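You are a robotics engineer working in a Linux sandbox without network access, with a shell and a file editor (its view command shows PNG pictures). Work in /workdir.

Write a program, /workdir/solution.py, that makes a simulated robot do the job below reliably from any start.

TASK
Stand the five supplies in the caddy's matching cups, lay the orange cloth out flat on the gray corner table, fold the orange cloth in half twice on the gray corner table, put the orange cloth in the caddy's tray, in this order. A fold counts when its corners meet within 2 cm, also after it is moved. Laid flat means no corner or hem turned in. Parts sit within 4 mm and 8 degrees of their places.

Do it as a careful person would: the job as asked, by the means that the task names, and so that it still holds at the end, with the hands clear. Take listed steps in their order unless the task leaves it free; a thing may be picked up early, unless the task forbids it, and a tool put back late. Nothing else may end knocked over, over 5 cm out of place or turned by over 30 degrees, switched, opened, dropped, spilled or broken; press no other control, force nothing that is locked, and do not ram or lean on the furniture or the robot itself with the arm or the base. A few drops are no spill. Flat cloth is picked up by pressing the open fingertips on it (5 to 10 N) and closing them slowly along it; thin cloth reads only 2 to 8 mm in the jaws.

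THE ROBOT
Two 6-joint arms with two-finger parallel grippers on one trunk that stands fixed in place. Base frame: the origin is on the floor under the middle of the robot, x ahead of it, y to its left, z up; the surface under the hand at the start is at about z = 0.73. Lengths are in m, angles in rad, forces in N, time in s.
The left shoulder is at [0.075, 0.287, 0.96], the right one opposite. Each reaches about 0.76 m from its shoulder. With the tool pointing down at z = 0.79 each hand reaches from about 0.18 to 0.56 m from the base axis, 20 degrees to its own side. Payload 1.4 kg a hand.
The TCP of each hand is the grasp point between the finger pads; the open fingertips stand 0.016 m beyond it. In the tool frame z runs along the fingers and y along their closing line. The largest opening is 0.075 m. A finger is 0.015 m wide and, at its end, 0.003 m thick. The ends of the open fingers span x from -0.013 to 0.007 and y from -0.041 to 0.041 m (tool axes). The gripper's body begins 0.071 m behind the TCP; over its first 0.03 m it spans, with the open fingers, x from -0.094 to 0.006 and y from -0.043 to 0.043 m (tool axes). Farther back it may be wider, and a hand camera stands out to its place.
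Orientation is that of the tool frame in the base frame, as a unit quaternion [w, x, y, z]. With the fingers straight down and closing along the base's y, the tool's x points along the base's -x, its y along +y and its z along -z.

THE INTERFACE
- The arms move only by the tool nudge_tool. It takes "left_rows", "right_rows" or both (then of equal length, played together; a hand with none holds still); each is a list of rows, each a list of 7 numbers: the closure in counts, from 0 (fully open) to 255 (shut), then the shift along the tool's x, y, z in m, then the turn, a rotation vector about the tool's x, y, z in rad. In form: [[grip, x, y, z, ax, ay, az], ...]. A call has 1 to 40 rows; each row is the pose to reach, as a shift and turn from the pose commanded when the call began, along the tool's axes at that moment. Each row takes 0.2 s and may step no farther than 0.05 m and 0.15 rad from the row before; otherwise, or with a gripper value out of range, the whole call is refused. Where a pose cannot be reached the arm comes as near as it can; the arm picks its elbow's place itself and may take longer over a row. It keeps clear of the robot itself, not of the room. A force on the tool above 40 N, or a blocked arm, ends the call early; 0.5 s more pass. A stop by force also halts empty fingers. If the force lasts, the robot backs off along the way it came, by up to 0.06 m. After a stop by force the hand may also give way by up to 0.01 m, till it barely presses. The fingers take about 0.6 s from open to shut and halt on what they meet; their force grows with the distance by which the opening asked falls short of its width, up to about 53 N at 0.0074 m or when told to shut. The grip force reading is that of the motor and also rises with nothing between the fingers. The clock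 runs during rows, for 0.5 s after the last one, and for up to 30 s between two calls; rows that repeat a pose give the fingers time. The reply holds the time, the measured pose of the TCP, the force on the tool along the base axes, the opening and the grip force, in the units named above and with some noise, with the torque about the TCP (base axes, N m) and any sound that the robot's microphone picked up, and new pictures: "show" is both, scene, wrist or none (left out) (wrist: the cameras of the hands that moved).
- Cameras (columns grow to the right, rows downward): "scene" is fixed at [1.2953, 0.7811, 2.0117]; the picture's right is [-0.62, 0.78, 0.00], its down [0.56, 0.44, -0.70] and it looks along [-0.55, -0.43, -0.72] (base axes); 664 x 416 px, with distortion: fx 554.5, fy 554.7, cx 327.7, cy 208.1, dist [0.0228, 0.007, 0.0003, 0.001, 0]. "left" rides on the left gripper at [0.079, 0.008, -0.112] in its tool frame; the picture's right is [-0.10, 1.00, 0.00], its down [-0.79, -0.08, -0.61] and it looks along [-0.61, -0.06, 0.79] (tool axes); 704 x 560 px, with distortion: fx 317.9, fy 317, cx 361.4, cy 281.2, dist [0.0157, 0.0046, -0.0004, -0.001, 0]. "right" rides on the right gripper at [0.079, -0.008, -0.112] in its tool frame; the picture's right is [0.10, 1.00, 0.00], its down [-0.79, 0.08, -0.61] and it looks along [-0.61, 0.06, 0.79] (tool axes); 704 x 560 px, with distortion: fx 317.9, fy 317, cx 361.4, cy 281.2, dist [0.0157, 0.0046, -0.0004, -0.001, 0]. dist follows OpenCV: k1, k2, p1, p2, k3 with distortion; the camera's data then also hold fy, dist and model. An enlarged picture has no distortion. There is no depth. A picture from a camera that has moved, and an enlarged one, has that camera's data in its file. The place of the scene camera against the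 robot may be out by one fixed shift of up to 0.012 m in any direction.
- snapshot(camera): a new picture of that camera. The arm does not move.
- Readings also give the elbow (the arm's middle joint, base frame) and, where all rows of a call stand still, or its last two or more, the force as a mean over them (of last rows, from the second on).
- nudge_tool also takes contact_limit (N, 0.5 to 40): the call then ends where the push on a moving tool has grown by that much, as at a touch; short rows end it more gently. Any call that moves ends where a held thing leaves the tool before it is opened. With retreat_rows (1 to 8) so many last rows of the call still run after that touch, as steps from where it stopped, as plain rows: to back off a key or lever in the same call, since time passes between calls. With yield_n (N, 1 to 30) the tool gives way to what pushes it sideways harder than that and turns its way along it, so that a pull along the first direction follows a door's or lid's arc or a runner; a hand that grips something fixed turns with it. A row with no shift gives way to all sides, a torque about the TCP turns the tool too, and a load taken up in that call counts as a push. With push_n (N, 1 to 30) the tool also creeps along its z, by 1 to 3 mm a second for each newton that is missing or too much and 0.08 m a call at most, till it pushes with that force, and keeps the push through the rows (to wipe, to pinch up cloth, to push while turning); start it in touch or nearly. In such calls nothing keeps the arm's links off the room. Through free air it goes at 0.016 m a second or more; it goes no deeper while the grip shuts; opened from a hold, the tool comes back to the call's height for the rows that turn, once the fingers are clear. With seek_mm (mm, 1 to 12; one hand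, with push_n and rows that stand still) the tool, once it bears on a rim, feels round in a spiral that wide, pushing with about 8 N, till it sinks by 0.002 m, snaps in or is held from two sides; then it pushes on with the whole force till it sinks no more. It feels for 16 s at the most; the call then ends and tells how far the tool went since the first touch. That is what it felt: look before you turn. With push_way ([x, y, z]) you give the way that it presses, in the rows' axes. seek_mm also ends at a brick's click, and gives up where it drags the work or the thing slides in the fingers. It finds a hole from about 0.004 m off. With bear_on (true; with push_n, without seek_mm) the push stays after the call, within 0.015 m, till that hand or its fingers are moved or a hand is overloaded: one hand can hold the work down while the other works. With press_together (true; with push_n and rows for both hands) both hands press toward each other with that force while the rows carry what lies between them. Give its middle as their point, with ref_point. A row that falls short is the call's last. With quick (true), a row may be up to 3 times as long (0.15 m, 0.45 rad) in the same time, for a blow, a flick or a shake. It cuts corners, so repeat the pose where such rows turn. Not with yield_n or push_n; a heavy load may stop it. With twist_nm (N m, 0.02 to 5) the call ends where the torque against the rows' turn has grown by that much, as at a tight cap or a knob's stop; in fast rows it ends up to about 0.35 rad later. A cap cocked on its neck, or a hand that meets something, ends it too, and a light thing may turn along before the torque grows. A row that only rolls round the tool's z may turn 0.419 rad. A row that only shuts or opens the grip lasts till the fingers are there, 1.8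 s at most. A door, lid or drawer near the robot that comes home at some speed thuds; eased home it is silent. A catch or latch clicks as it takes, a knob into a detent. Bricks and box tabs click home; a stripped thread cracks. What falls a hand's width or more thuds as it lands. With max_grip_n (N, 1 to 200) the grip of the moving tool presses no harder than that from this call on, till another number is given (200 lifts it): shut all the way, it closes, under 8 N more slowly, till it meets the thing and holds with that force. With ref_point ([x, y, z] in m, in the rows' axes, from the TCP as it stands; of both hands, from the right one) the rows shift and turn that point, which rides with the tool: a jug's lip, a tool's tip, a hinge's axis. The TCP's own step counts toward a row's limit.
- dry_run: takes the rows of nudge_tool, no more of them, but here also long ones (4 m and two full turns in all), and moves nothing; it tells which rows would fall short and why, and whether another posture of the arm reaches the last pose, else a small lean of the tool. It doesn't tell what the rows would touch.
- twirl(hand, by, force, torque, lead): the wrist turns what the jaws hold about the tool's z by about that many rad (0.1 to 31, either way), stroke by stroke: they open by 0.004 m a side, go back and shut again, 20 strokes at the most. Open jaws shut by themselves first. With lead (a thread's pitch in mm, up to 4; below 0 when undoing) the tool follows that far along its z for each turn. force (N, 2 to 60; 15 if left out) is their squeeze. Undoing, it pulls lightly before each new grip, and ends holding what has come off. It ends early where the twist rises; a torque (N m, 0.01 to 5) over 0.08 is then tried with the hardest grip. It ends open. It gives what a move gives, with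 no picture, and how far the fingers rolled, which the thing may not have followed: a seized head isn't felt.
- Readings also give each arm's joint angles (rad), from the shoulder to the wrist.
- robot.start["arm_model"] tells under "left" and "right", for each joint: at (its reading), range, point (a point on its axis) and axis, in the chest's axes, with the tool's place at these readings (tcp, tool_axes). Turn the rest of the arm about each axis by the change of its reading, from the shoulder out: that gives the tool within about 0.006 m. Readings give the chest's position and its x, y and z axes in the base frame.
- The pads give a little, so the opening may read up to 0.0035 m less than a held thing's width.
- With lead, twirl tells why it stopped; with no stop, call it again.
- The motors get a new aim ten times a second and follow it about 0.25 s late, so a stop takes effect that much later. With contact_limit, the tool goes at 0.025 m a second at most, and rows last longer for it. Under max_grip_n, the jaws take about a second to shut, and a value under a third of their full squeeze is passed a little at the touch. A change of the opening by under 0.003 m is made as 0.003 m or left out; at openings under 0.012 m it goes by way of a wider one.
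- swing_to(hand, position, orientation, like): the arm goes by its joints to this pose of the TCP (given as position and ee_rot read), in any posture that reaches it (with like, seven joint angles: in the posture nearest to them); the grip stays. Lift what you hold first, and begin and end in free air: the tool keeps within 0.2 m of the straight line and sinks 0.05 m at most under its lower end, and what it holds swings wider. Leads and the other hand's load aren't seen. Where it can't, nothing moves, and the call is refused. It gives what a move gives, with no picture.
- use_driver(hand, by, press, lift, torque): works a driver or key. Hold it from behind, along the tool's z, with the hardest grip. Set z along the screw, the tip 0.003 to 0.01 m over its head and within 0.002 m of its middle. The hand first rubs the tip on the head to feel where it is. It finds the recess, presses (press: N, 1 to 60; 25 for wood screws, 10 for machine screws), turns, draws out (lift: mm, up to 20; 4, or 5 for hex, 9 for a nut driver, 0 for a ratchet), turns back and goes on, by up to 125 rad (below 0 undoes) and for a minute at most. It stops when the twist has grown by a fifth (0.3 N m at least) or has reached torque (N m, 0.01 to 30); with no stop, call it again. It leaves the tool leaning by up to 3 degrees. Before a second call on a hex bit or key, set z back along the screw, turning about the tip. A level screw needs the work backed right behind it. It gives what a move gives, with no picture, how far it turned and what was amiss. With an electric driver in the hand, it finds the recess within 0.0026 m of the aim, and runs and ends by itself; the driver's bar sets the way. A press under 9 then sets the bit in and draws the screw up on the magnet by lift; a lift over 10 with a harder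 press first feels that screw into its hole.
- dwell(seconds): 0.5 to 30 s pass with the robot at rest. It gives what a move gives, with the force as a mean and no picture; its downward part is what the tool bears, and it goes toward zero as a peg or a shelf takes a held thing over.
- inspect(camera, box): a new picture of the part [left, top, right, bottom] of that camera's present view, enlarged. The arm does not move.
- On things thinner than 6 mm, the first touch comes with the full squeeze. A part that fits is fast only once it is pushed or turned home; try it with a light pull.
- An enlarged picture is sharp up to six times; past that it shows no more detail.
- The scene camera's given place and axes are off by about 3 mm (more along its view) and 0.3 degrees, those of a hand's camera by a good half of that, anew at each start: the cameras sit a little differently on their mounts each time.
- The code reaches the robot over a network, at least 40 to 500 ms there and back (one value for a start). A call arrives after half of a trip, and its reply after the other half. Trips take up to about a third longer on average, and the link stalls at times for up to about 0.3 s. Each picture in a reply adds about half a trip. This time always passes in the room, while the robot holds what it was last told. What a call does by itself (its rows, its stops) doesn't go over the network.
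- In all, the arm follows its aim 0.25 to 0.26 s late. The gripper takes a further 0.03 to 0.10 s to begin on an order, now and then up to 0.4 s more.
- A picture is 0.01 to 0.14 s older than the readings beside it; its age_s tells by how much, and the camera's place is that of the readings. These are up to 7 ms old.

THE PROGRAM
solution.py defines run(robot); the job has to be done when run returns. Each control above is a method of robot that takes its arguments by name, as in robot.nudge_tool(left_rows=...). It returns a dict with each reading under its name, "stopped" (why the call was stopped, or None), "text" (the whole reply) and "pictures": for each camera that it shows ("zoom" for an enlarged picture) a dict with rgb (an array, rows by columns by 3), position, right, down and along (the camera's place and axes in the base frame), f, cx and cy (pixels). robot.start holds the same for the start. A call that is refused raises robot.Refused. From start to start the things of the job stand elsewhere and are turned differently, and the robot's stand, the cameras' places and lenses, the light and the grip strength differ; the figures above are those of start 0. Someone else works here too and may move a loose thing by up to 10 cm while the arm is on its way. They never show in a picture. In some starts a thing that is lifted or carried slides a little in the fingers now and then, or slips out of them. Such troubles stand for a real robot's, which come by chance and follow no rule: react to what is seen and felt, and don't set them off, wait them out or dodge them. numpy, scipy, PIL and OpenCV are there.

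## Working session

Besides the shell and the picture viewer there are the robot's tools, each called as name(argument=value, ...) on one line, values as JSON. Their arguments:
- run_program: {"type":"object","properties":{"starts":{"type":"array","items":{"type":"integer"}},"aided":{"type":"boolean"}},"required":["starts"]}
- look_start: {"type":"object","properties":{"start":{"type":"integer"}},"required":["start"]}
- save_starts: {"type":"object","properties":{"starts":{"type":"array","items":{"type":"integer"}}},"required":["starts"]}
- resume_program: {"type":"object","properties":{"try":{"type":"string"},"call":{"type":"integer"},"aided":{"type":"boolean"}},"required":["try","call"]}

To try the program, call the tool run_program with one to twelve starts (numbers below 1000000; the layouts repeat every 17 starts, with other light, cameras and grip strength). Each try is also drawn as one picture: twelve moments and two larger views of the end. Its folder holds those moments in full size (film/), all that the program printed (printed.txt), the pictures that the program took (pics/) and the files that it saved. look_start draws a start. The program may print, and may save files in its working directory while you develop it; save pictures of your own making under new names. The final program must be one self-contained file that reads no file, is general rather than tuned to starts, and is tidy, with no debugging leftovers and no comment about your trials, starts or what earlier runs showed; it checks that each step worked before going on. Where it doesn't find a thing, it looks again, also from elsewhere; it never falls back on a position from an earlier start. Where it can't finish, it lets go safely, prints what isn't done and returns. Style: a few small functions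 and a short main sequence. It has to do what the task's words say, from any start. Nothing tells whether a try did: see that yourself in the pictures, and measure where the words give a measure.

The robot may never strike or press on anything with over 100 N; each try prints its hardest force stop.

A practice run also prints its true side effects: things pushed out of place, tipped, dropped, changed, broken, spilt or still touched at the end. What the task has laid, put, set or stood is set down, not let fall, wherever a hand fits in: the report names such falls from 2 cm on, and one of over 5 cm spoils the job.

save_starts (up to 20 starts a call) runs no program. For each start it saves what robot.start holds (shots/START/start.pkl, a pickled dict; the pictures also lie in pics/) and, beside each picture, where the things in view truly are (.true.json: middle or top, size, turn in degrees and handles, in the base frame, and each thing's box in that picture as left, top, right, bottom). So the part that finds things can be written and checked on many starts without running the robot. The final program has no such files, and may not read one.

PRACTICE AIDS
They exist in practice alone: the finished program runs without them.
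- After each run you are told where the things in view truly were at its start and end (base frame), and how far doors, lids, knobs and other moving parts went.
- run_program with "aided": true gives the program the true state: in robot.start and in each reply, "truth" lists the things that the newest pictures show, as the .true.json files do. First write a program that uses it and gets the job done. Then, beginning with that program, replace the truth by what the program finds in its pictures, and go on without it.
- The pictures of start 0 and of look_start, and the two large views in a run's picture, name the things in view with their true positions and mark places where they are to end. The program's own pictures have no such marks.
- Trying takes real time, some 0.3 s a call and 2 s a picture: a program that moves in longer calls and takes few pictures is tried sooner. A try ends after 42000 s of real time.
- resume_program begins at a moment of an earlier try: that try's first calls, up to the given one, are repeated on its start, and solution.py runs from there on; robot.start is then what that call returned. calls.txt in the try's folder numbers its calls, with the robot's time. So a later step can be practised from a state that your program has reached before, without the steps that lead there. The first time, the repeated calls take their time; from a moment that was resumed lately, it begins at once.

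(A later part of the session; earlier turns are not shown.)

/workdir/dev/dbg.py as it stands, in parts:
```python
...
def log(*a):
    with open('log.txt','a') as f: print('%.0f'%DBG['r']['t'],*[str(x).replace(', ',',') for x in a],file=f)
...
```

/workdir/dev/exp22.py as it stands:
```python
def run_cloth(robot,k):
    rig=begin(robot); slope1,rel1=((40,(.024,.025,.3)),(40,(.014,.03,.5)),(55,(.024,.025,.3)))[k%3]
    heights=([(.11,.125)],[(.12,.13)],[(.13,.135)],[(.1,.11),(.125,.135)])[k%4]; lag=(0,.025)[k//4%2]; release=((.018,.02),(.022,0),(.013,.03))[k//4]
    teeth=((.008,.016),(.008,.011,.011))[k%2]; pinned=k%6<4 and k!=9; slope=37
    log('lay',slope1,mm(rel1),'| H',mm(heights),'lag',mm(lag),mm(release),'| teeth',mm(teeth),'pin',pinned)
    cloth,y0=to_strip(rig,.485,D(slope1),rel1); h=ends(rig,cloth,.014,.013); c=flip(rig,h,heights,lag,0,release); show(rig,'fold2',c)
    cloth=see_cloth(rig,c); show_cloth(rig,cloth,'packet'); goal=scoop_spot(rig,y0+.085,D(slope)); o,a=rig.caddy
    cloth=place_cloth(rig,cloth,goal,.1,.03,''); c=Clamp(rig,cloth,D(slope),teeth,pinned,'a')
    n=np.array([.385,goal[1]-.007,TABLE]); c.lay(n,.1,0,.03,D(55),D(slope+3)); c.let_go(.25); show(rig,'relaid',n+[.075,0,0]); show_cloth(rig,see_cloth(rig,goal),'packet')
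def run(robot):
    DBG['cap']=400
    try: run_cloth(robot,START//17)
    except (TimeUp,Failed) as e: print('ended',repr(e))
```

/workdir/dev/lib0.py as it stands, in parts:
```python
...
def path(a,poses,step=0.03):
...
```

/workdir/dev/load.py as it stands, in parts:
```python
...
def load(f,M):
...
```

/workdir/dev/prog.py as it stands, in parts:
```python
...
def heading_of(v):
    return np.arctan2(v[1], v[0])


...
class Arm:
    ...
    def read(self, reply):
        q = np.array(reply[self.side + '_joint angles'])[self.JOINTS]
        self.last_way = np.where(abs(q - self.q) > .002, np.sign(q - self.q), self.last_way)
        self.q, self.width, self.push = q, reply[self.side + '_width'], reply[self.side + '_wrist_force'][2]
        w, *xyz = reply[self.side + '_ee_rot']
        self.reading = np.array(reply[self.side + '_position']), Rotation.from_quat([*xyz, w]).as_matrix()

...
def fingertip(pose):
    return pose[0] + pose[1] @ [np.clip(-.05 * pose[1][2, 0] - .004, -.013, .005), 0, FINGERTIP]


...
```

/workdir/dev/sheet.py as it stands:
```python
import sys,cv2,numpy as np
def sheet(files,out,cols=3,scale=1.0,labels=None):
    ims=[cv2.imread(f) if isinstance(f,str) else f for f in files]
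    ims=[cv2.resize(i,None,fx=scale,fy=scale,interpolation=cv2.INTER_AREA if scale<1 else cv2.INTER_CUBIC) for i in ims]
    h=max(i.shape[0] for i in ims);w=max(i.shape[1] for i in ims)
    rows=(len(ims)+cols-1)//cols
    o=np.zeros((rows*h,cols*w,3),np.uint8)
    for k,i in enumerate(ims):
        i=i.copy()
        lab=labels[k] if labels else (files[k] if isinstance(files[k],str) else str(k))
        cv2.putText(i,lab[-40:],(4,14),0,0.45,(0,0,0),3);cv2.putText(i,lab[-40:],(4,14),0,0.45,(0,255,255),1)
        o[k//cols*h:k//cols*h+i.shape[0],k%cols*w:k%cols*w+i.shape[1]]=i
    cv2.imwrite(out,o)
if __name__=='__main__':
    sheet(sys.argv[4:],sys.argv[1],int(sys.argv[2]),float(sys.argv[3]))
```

View /workdir/dev/s1.png

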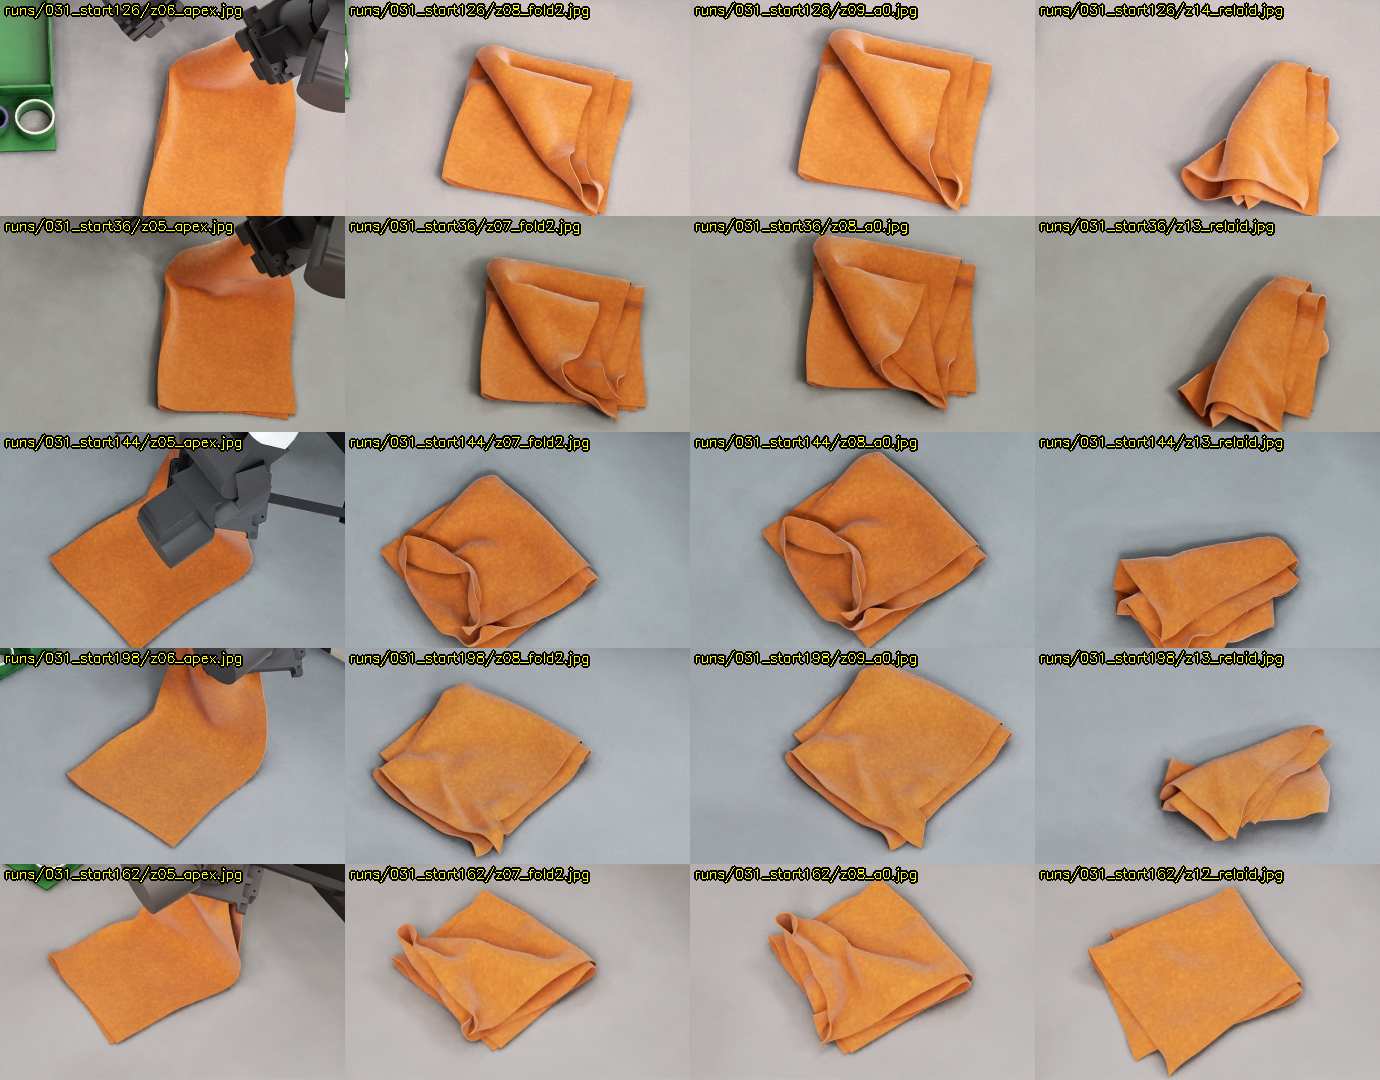

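```bash
cd /workdir
cat dev/exp16.py | cut -c1-330; for s in $(ls -d runs/023_start* | head -12); do echo == $s; grep -A30 fold1 $s/log.txt | grep -vE "sides|slid" | cut -d' ' -f2- | head -7 | cut -c1-200; done
```

```text
def show_cloth(rig,cloth,name): log(name,'sides',mm(cloth.sides),'mid',mm(cloth.middle[:2]),'yaw %.0f'%np.degrees(cloth.yaw))
_mv=Hold.move
def _m(self,stops,**k):
    st=_mv(self,stops,**k)
    if st: log('MOVE',st[:70])
    return st
Hold.move=_m
def place_cloth(rig,cloth,goal,yaw,within,name):
    for _ in range(2):
        if norm((cloth.middle-goal)[:2])<within and abs(cloth.yaw-yaw)<.17: break
        slide(rig,cloth,goal,yaw); cloth=see_cloth(rig,goal)
    return cloth
def vecs(rig,name,c,n=2,frame=0):
    t=tr(zoom(rig,c,.17,name),'orange cloth')
    if not t: return log(name,None)
    old=DBG.get('C'); DBG['C']=C=np.array(t['own_corners']); g=gaps(dict(truth=[t])); W=m1([a.width for a in rig.arms[::-1]]); R=turn(frame*UP); dim=3 if 'hang' in name else 2
    if n==1: log(name,[mm(((C[i]-C[j])@R)[:dim]) for i,j in((1,2),(0,3))],'top',mm(t['top_z']-TABLE),W if dim==3 else '')
    elif n==2: log(name,'=%d'%max(g),[mm(((C[i]-C.mean(0))@R)[:dim]) for i in(1,2,3,0)],'top',mm(t['top_z']-TABLE),W if dim==3 else '')
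    elif n==3 and old is not None: log(name,[mm(((C[i]-old[i])@R)[:2]) for i in(1,2,3,0)])
class Grip(Hold):
    roll=0; stretch=0
    def poses(s,points,heading,height,twist):
        P=super().poses(points,heading,height,twist)
        return [tip_at(p,turn(s.roll*way(heading))@ax,height) for p,(_,ax) in zip(points,P)] if s.roll else P
    def carrying(s,middle,heading,height):
        half=(s.span/2+s.stretch)*way(heading); return s.poses((middle-half,middle+half),heading,height,1.2)
    def pinch(s,opening,force,rest=0,lift=.04,watch=False):
        rig=s.rig; above=lambda h:[tip_at(p,ax,h+rest) for p,ax in zip(s.spots,s.axes)]
        for arm in s.arms: arm.opening=opening
        s.move([above(.03),above(.014)],step=.02); rig.settle(dict(zip(s.arms,above(.011))),.0025,4); s.move([above(0)],step=.004); note=[]
        for _ in range(4):
            if force: rig.press(s.arms,force)
            note.append([round(a.push) for a in s.arms])
            if not _: note.append([mm(fingertip(a.pose)-level(p,TABLE)) for a,p in zip(s.arms,s.spots)])
            r=rig.set_fingers(s.arms,0,1,max_grip_n=25); note.append(m1([a.width for a in s.arms]))
            if not r['stopped']:
                if force: rig.press(s.arms,-force)
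                break
            note.append('STOP')
            for a in s.arms: a.opening=max(a.width-.004,0)
        rig.set_fingers(s.arms,0,2,max_grip_n=200); s.spots=[fingertip(a.pose) for a in s.arms]; s.span=norm((s.spots[0]-s.spots[-1])[:2])
        log(' pinch',*note,m1([a.width for a in s.arms]),'span',mm(s.span))
        if watch: vecs(rig,' drawn',np.mean(s.spots,0),3)
        s.roll=0; s.room=Room(rig,.025); s.move([s.carrying(np.mean(s.spots,0),s.heading,lift+rest)],step=.012)
    def lay(s,end,heading,onward,run_up,floor,length,name,n):
        rig=s.rig; middle,start,hang=np.mean(s.spots,0),end-(length+run_up)*onward,length+.033+8*floor
        if n==2: [rig.look(a) for a in s.arms]
        stops=[s.carrying(middle,s.heading,h) for h in(hang/2,hang)]+[s.carrying(middle+t*(start-middle),s.heading+t*(heading-s.heading),hang) for t in(.25,.5,.75,1,1)]
        down=[s.carrying(end-t*length*onward,heading,floor+.008+t*(length-.02)) for t in(1,.57,.14,0)]
        s.move(stops,step=.025); s.frame=heading_of(onward); s.onward=onward; s.floor=floor; s.last=heading
        if n==2: vecs(rig,name+'_hang',level(start,TABLE+.08),n,s.frame)
        s.move(down,step=.015); rig.settle(dict(zip(s.arms,s.carrying(end,heading,floor+.005))),.004,1); s.ends=[fingertip(a.pose) for a in s.arms]
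    def let_go(s,over):
        s.rig.set_fingers(s.arms,.02,4); poses=[(a.pose[0]+(over or .003)*s.onward,a.pose[1]) for a in s.arms]
        if over: s.move([[raised(p,.003) for p in poses]],step=.005)
        s.move([[a.leaned(raised(p,up)) for a,p in zip(s.arms,poses)] for up in(.006,.08)],step=.015); park(s.rig,*s.arms)
def drape(rig,cloth,insets,force,op,end,name,n,stretch,over):
    C=cloth.corners; ahead=unit(C[1]-C[0]+(C[2]-C[3])*(n==1)); v=np.cross(UP,ahead); a=(C[0]+C[1])/2; b=(C[2]+C[3])/2
    if n==2:
        d=(cloth.points-a)[abs((cloth.points-a)@ahead)<.02]@v; log(' edges',mm([d.min(),d.max(),(b-a)@v])); a,b=a+d.min()*v,a+d.max()*v
    h=Grip(rig,(rig.right,rig.left),[a+insets[0]*v,b-insets[1]*v],heading_of(v)); h.stretch=stretch; h.approach(); note=[]
    for i,arm in enumerate(h.arms):
        view=rig.look(arm); pair,out=((C[3],C[2]),v) if i and n==1 else((C[0],C[1]),-v); e=[corner_in(view,c,unit(out+k*ahead)) for c,k in zip(pair,(-1,1))]
        if e[0] is not None and e[1] is not None: u=unit(e[1]-e[0]); d=((e[0]+e[1])/2-h.spots[i])@u; h.spots[i]=h.spots[i]+d*u; note.append((mm(d),mm(norm(e[0]-e[1]))))
        else: note.append(None)
        h.spots[i]=h.spots[i]-.003*ahead*(n==1)
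    if n==2: log(' centre',*note)
    h.pinch(op,force,watch=n==2); h.lay(end,np.pi/2,way(0),.04,0,.147,name,n); h.let_go(over); vecs(rig,name,end-[.07,0,0],n); return h
def regrip(rig,old,shift,force,op):
    v=unit(level(old.ends[1]-old.ends[0],0)); h=Grip(rig,old.arms,[p+shift*old.onward for p in old.ends],heading_of(v)); h.stretch=.001; h.approach(); [rig.look(a) for a in h.arms]
    h.pinch(op,force,.003,watch=True); return h
def to_strip(rig,stretch,over):
    for s in rig.supplies: s.done=True
    cloth=see_cloth(rig,[.5,.33]); y0=np.clip(caddy_left(rig)+.085,.09,.155)
    cloth=place_cloth(rig,cloth,np.array([.41,y0+.14,TABLE]),0,.035,'slid'); park(rig,rig.left)
    drape(rig,cloth,(.012,.012),8,.04,np.array([.42,y0+.135,TABLE]),'fold1',1,stretch,over)
    cloth=see_cloth(rig,[.35,y0+.135]); goal=np.array([.405,y0+.077,TABLE])
    slide(rig,cloth,goal,np.pi/2); cloth=see_cloth(rig,goal)
    if cloth.sides[0]<.2: raise Failed('not turned')
    cloth=place_cloth(rig,cloth,goal,0,.025,'slid'); park(rig,rig.left); vecs(rig,'strip',goal,1); return cloth,y0
def run_cloth(robot,k):
    rig=begin(robot); inset=(.018,.028)[k%2]; force=(8,14)[k//2%2]; over=(0,0,.025)[k//4]; again=(0,6,6)[k//4]; stretch=(.002,.005)[k%3>0]
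    log('inset',mm(inset),'force',force,'over',mm(over),'again',again,'stretch',mm(stretch))
    cloth,y0=to_strip(rig,stretch,(0,.025)[k%3==2]); end=np.array([.43,y0+.077,TABLE]); shift=.01 if over else .006
    h=drape(rig,cloth,(inset,.018),force,.04,end,'fold2',2,.001,over)
    h=regrip(rig,h,shift,again,.04); o,a=rig.caddy; out=-a[:,1]
    h.lay(o+a@[0,-.035-.052,0],heading_of(-a[:,0]),out,.025,FLOOR,.147,'tray',2); h.let_go(over); vecs(rig,'tray',o,2,h.frame)
def run(robot):
    DBG['cap']=380
    try: run_cloth(robot,START//17)
    except (TimeUp,Failed) as e: print('ended',repr(e))
== runs/023_start0
fold1 [[-9,2],[-24,4]] top 19 
strip [[-2,-8],[-4,-25]] top 16 
 edges [3,151,149]
 centre (-7,297) (6,296)
 pinch [10,10] [[1,1,1],[0,0,3]] [2.5,2.1] [2.1,2.1] span 103
 drawn [[-35,-6],[3,11],[11,-1],[41,-18]]
fold2_hang =204 [[19,-43,14],[8,74,-34],[-40,72,-34],[13,-104,55]] top 205 [2.1,2.1]
== runs/023_start108
fold1 [[-7,7],[-39,8]] top 20 
strip [[-7,-7],[-9,-39]] top 20 
 edges [-1,145,141]
 centre (0,298) (4,293)
 pinch [14,15] [[1,-6,1],[-1,0,1]] [2.4,2.7] [2.0,2.4] span 103
 drawn [[-12,12],[-6,22],[9,2],[21,1]]
fold2_hang =88 [[4,-27,19],[1,41,-14],[1,28,-19],[-5,-42,15]] top 201 [2.0,2.4]
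== runs/023_start126
fold1 [[-23,9],[-3,9]] top 28 
strip [[-5,-20],[-5,-10]] top 28 
 edges [3,151,137]
 centre (-1,295) (-5,286)
 pinch [16,16] [[1,1,0],[-2,1,3]] [2.6,2.3] [2.3,2.0] span 90
 drawn [[-14,11],[-4,11],[23,-6],[37,-14]]
fold2_hang =239 [[-9,-53,15],[2,123,-33],[7,30,-33],[1,-101,51]] top 203 [2.3,2.0]
== runs/023_start144
fold1 [[-5,2],[-8,6]] top 14 
strip [[-4,-2],[-6,-8]] top 22 
 edges [6,157,145]
 centre (1,286) (1,280)
 pinch [12,13] [[2,2,5],[-2,0,3]] [3.0,2.3] [2.7,1.9] span 102
 drawn [[-6,16],[11,21],[25,-4],[27,-4]]
fold2_hang =52 [[14,13,-6],[18,9,-21],[-15,-8,13],[-15,-14,13]] top 193 [2.7,1.9]
== runs/023_start162
fold1 [[-1,8],[-5,11]] top 15 
strip [[-8,-1],[-9,-7]] top 13 
 edges [-7,147,143]
 centre (3,305) (5,300)
 pinch [10,13] [[1,2,0],[0,-1,3]] [3.0,2.1] [2.5,1.8] span 96
 drawn [[-20,-6],[-18,-5],[14,-4],[20,-6]]
fold2_hang =49 [[24,4,2],[23,5,-4],[-22,0,2],[-24,-9,-1]] top 198 [2.5,1.8]
== runs/023_start18
fold1 [[3,3],[-3,4]] top 16 
strip [[-3,3],[-4,-3]] top 14 
 edges [-7,142,140]
 centre (4,299) None
 pinch [10,11] [[2,1,-1],[0,0,2]] [2.2,2.2] [2.2,1.9] span 98
 drawn [[-18,0],[-1,8],[4,7],[12,5]]
fold2_hang =198 [[7,-71,26],[29,97,-24],[-20,63,-24],[-16,-90,24]] top 200 [2.2,1.9]
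== runs/023_start180
fold1 [[-6,0],[-7,8]] top 14 
strip [[-1,-6],[-2,-13]] top 16 
 edges [-4,148,140]
 centre (-3,305) (5,293)
 pinch [14,14] [[-1,-2,3],[3,3,2]] [4.8,3.4] [3.8,1.9] span 109
 drawn [[-15,0],[-14,-2],[21,-12],[52,-35]]
fold2_hang =45 [[9,8,-3],[6,13,-6],[-13,8,-6],[-2,-27,15]] top 202 [3.8,1.9]
== runs/023_start198
fold1 [[-25,13],[-6,13]] top 29 
strip [[-12,-20],[-13,-6]] top 28 
 edges [-1,156,143]
 centre (-4,278) (0,278)
 pinch [18,18] [[2,-1,2],[-2,0,2]] [3.4,2.0] [2.8,2.0] span 100
 drawn [[-11,2],[4,10],[25,-4],[23,-6]]
fold2_hang =87 [[15,12,-12],[15,36,-33],[-14,-20,25],[-17,-27,19]] top 199 [2.8,2.0]
== runs/023_start36
fold1 [[-6,5],[-5,11]] top 14 
strip [[-4,-4],[-9,-8]] top 28 
 edges [3,167,151]
 centre (-2,270) (2,269)
 pinch [18,19] [[1,1,1],[-2,-1,2]] [3.6,2.1] [2.9,1.8] span 114
 drawn [[-27,-9],[-21,-9],[21,0],[21,0]]
fold2_hang =61 [[7,-8,11],[7,-4,5],[-8,25,-32],[-6,-14,16]] top 201 [2.9,1.8]
== runs/023_start54
fold1 [[-4,2],[-10,4]] top 14 
strip [[-2,-4],[-4,-11]] top 15 
 edges [-5,147,147]
 centre (-4,308) (7,297)
 pinch [19,17] [[3,3,7],[3,1,2]] [4.7,3.1] [3.7,2.5] span 89
 drawn [[-7,23],[-7,22],[24,0],[26,7]]
fold2_hang =53 [[28,4,3],[19,-1,0],[-22,-3,-3],[-25,-1,-1]] top 203 [3.7,2.5]
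== runs/023_start72
fold1 [[-15,6],[-19,7]] top 29 
strip [[-4,-14],[-6,-18]] top 30 
 edges [0,151,143]
 centre (-4,309) (-5,294)
 pinch [12,10] [[1,3,5],[1,0,2]] [2.3,2.1] [2.3,1.8] span 104
 drawn [[-12,4],[-4,6],[11,1],[22,-2]]
fold2_hang =145 [[16,-68,20],[38,63,-19],[-38,61,-19],[-15,-57,18]] top 194 [2.3,1.8]
== runs/023_start90
fold1 [[-8,7],[-4,11]] top 16 
strip [[-8,-8],[-9,-5]] top 16 
 edges [4,155,147]
 centre (2,292) (6,289)
 pinch [10,13] [[2,-1,3],[0,0,5]] [11.2,2.0] [2.5,1.7] span 96
 drawn [[-24,-2],[-17,0],[8,7],[28,-2]]
fold2_hang =53 [[24,6,-3],[24,2,-8],[-29,3,-3],[-18,-11,14]] top 201 [2.5,1.7]
```

```bash
cd /workdir; cat > dev/y6.py <<'E'
import sys,glob; sys.path[:0]=['dev']
import prog as M; from prog import *; from load import *
for s in sys.argv[2:]:
    d=f'runs/{sys.argv[1]}_start{s}'; L=open(d+'/log.txt').read().split('\n'); T=[float(l.split()[0]) for l in L if 'pinch' in l][0]; es=load(d+'/views.pkl',M); j=min(i for i,e in enumerate(es) if e['t']>T); out=[]
    for e in es[j:j+2]:
        v=e['view']; p,ax=v.pose; out.append((v.arm.side[0],fingertip(v.pose).round(3).tolist(),'close',np.degrees([np.arctan(ax[1,1]/ax[0,1]),np.arcsin(ax[2,1])]).round().tolist(),'tilt',round(np.degrees(np.arcsin(-ax[2,0])))))
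    t=next(t for t in es[j-1]['truth'] if t['name']=='orange cloth'); C=np.array(t['own_corners']); print(s,*out,'yaw',round(np.degrees(heading_of(C[2]-C[1]))),round(np.degrees(heading_of(C[0]-C[1]))-90)); print('   ',[l for l in L if 'pinch' in l][0])
E
python dev/y6.py 031 72 108 54 126 162 0; f=""; for s in 72 108 54; do for z in hang held fold1; do f="$f $(ls runs/031_start$s/z*_$z.jpg | head -1)"; done; done; python dev/sheet.py dev/s1.png 3 .65 $f
```

```text
72 ('r', [0.413, 0.159, 0.743], 'close', [1.0, 1.0], 'tilt', 29) ('l', [0.396, 0.424, 0.745], 'close', [1.0, 2.0], 'tilt', 5) yaw 1 2
    111  pinch  [11,12] [[-1,1,3],[-2,1,3]] [2.1,2.3] [2.1,2.1]
108 ('r', [0.422, 0.171, 0.759], 'close', [-0.0, 0.0], 'tilt', 29) ('l', [0.412, 0.431, 0.746], 'close', [-0.0, 1.0], 'tilt', 5) yaw 0 1
    93  pinch  [10,11] [[-1,1,1],[-1,0,1]] [2.0,2.4] [2.0,2.0]
54 ('r', [0.394, 0.107, 0.748], 'close', [-7.0, 0.0], 'tilt', 17) ('l', [0.428, 0.359, 0.745], 'close', [-6.0, 2.0], 'tilt', 5) yaw -8 -6
    96  pinch  [12,11] [[1,2,7],[-1,1,3]] [2.2,2.5] [1.9,1.9]
126 ('r', [0.432, 0.11, 0.747], 'close', [-28.0, 0.0], 'tilt', 20) ('l', [0.426, 0.376, 0.741], 'close', [-2.0, 2.0], 'tilt', 5) yaw -2 -1
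    115  pinch  [8,13] [[-1,-1,1],[0,1,5]] [2.3,2.6] [2.3,2.3]
162 ('r', [0.439, 0.126, 0.764], 'close', [-25.0, 0.0], 'tilt', 18) ('l', [0.418, 0.373, 0.746], 'close', [1.0, 2.0], 'tilt', 5) yaw 1 2
    102  pinch  [9,12] [[3,6,0],[1,0,2]] [2.1,2.3] [2.1,2.1]
0 ('r', [0.416, 0.093, 0.741], 'close', [1.0, 1.0], 'tilt', 16) ('l', [0.417, 0.362, 0.75], 'close', [1.0, 1.0], 'tilt', 6) yaw 2 3
    96  pinch  [9,8] [[-1,-1,-1],[4,2,3]] [2.3,2.3] [2.1,2.1]
```

View /workdir/dev/s1.png

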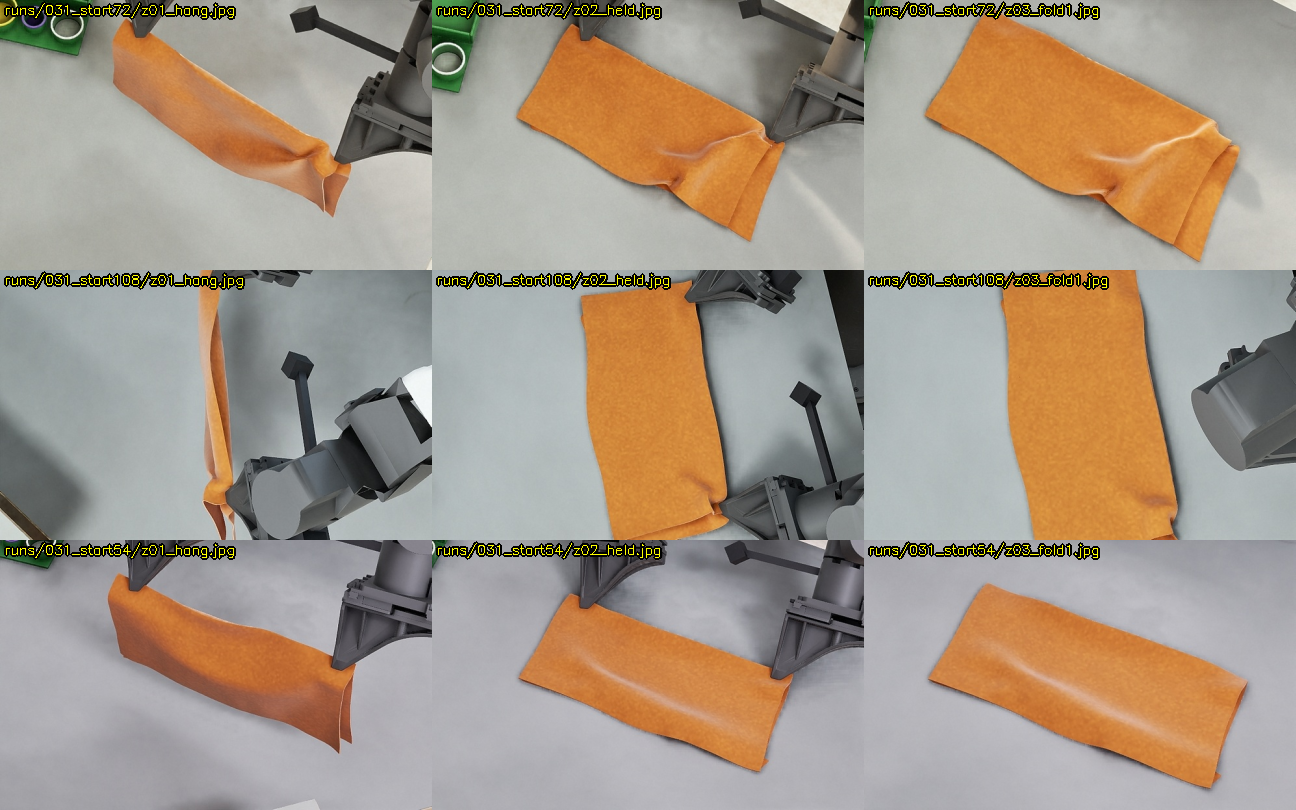

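```bash
cd /workdir; ls; ls dev src; wc -l src/* dev/base*.py dev/exp22.py dev/exp16.py; cat dev/mk.sh
```

```text
dev
pics
runs
shots
solution.py
src
start0
dev:
base17.py
base18.py
base19.py
base20.py
base21.py
base22.py
bld.sh
cal.pkl
core.py
dbg.py
exp1.py
exp10.py
exp11.py
exp12.py
exp13.py
exp14.py
exp15.py
exp16.py
exp17.py
exp18.py
exp19.py
exp2.py
exp20.py
exp21.py
exp22.py
exp3.py
exp4.py
exp5.py
exp6.py
exp7.py
exp8.py
exp9.py
fit3.pkl
free3.pkl
g1.py
lib0.py
lint.py
load.py
m1.py
m10.py
m11.py
m12.py
m2.py
m3.py
m4.py
m5.py
m6.py
m7.py
m8.py
m9.py
mk.sh
mock.py
ortho.py
prog.py
s1.png
s2.png
sheet.py
sim.py
state.py
sup.py
t1.py
t2.py
u1.py
u2.py
u3.py
u4.py
u5.py
u6.py
u7.py
u8.py
u9.py
v1.py
v2.py
v3.py
v4.py
v5.py
w1.py
w2.py
w3.py
w4.py
w5.py
x1.py
x10.py
x11.py
x12.py
x2.py
x3.py
x4.py
x5.py
x6.py
x7.py
x8.py
x9.py
y1.py
y2.py
y3.py
y4.py
y5.py
y6.py

src:
a_base.py
b_find.py
c_plan.py
d_supplies.py
e_see.py
f_cloth.py
   570 src/a_base.py
   162 src/b_find.py
   109 src/c_plan.py
   241 src/d_supplies.py
    59 src/e_see.py
   129 src/f_cloth.py
    77 dev/base17.py
    75 dev/base18.py
    79 dev/base19.py
    86 dev/base20.py
    72 dev/base21.py
    94 dev/base22.py
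    13 dev/exp22.py
    91 dev/exp16.py
  1857 total
#!/bin/bash
cd /workdir; cat src/[a-z]_*.py > dev/prog.py
```

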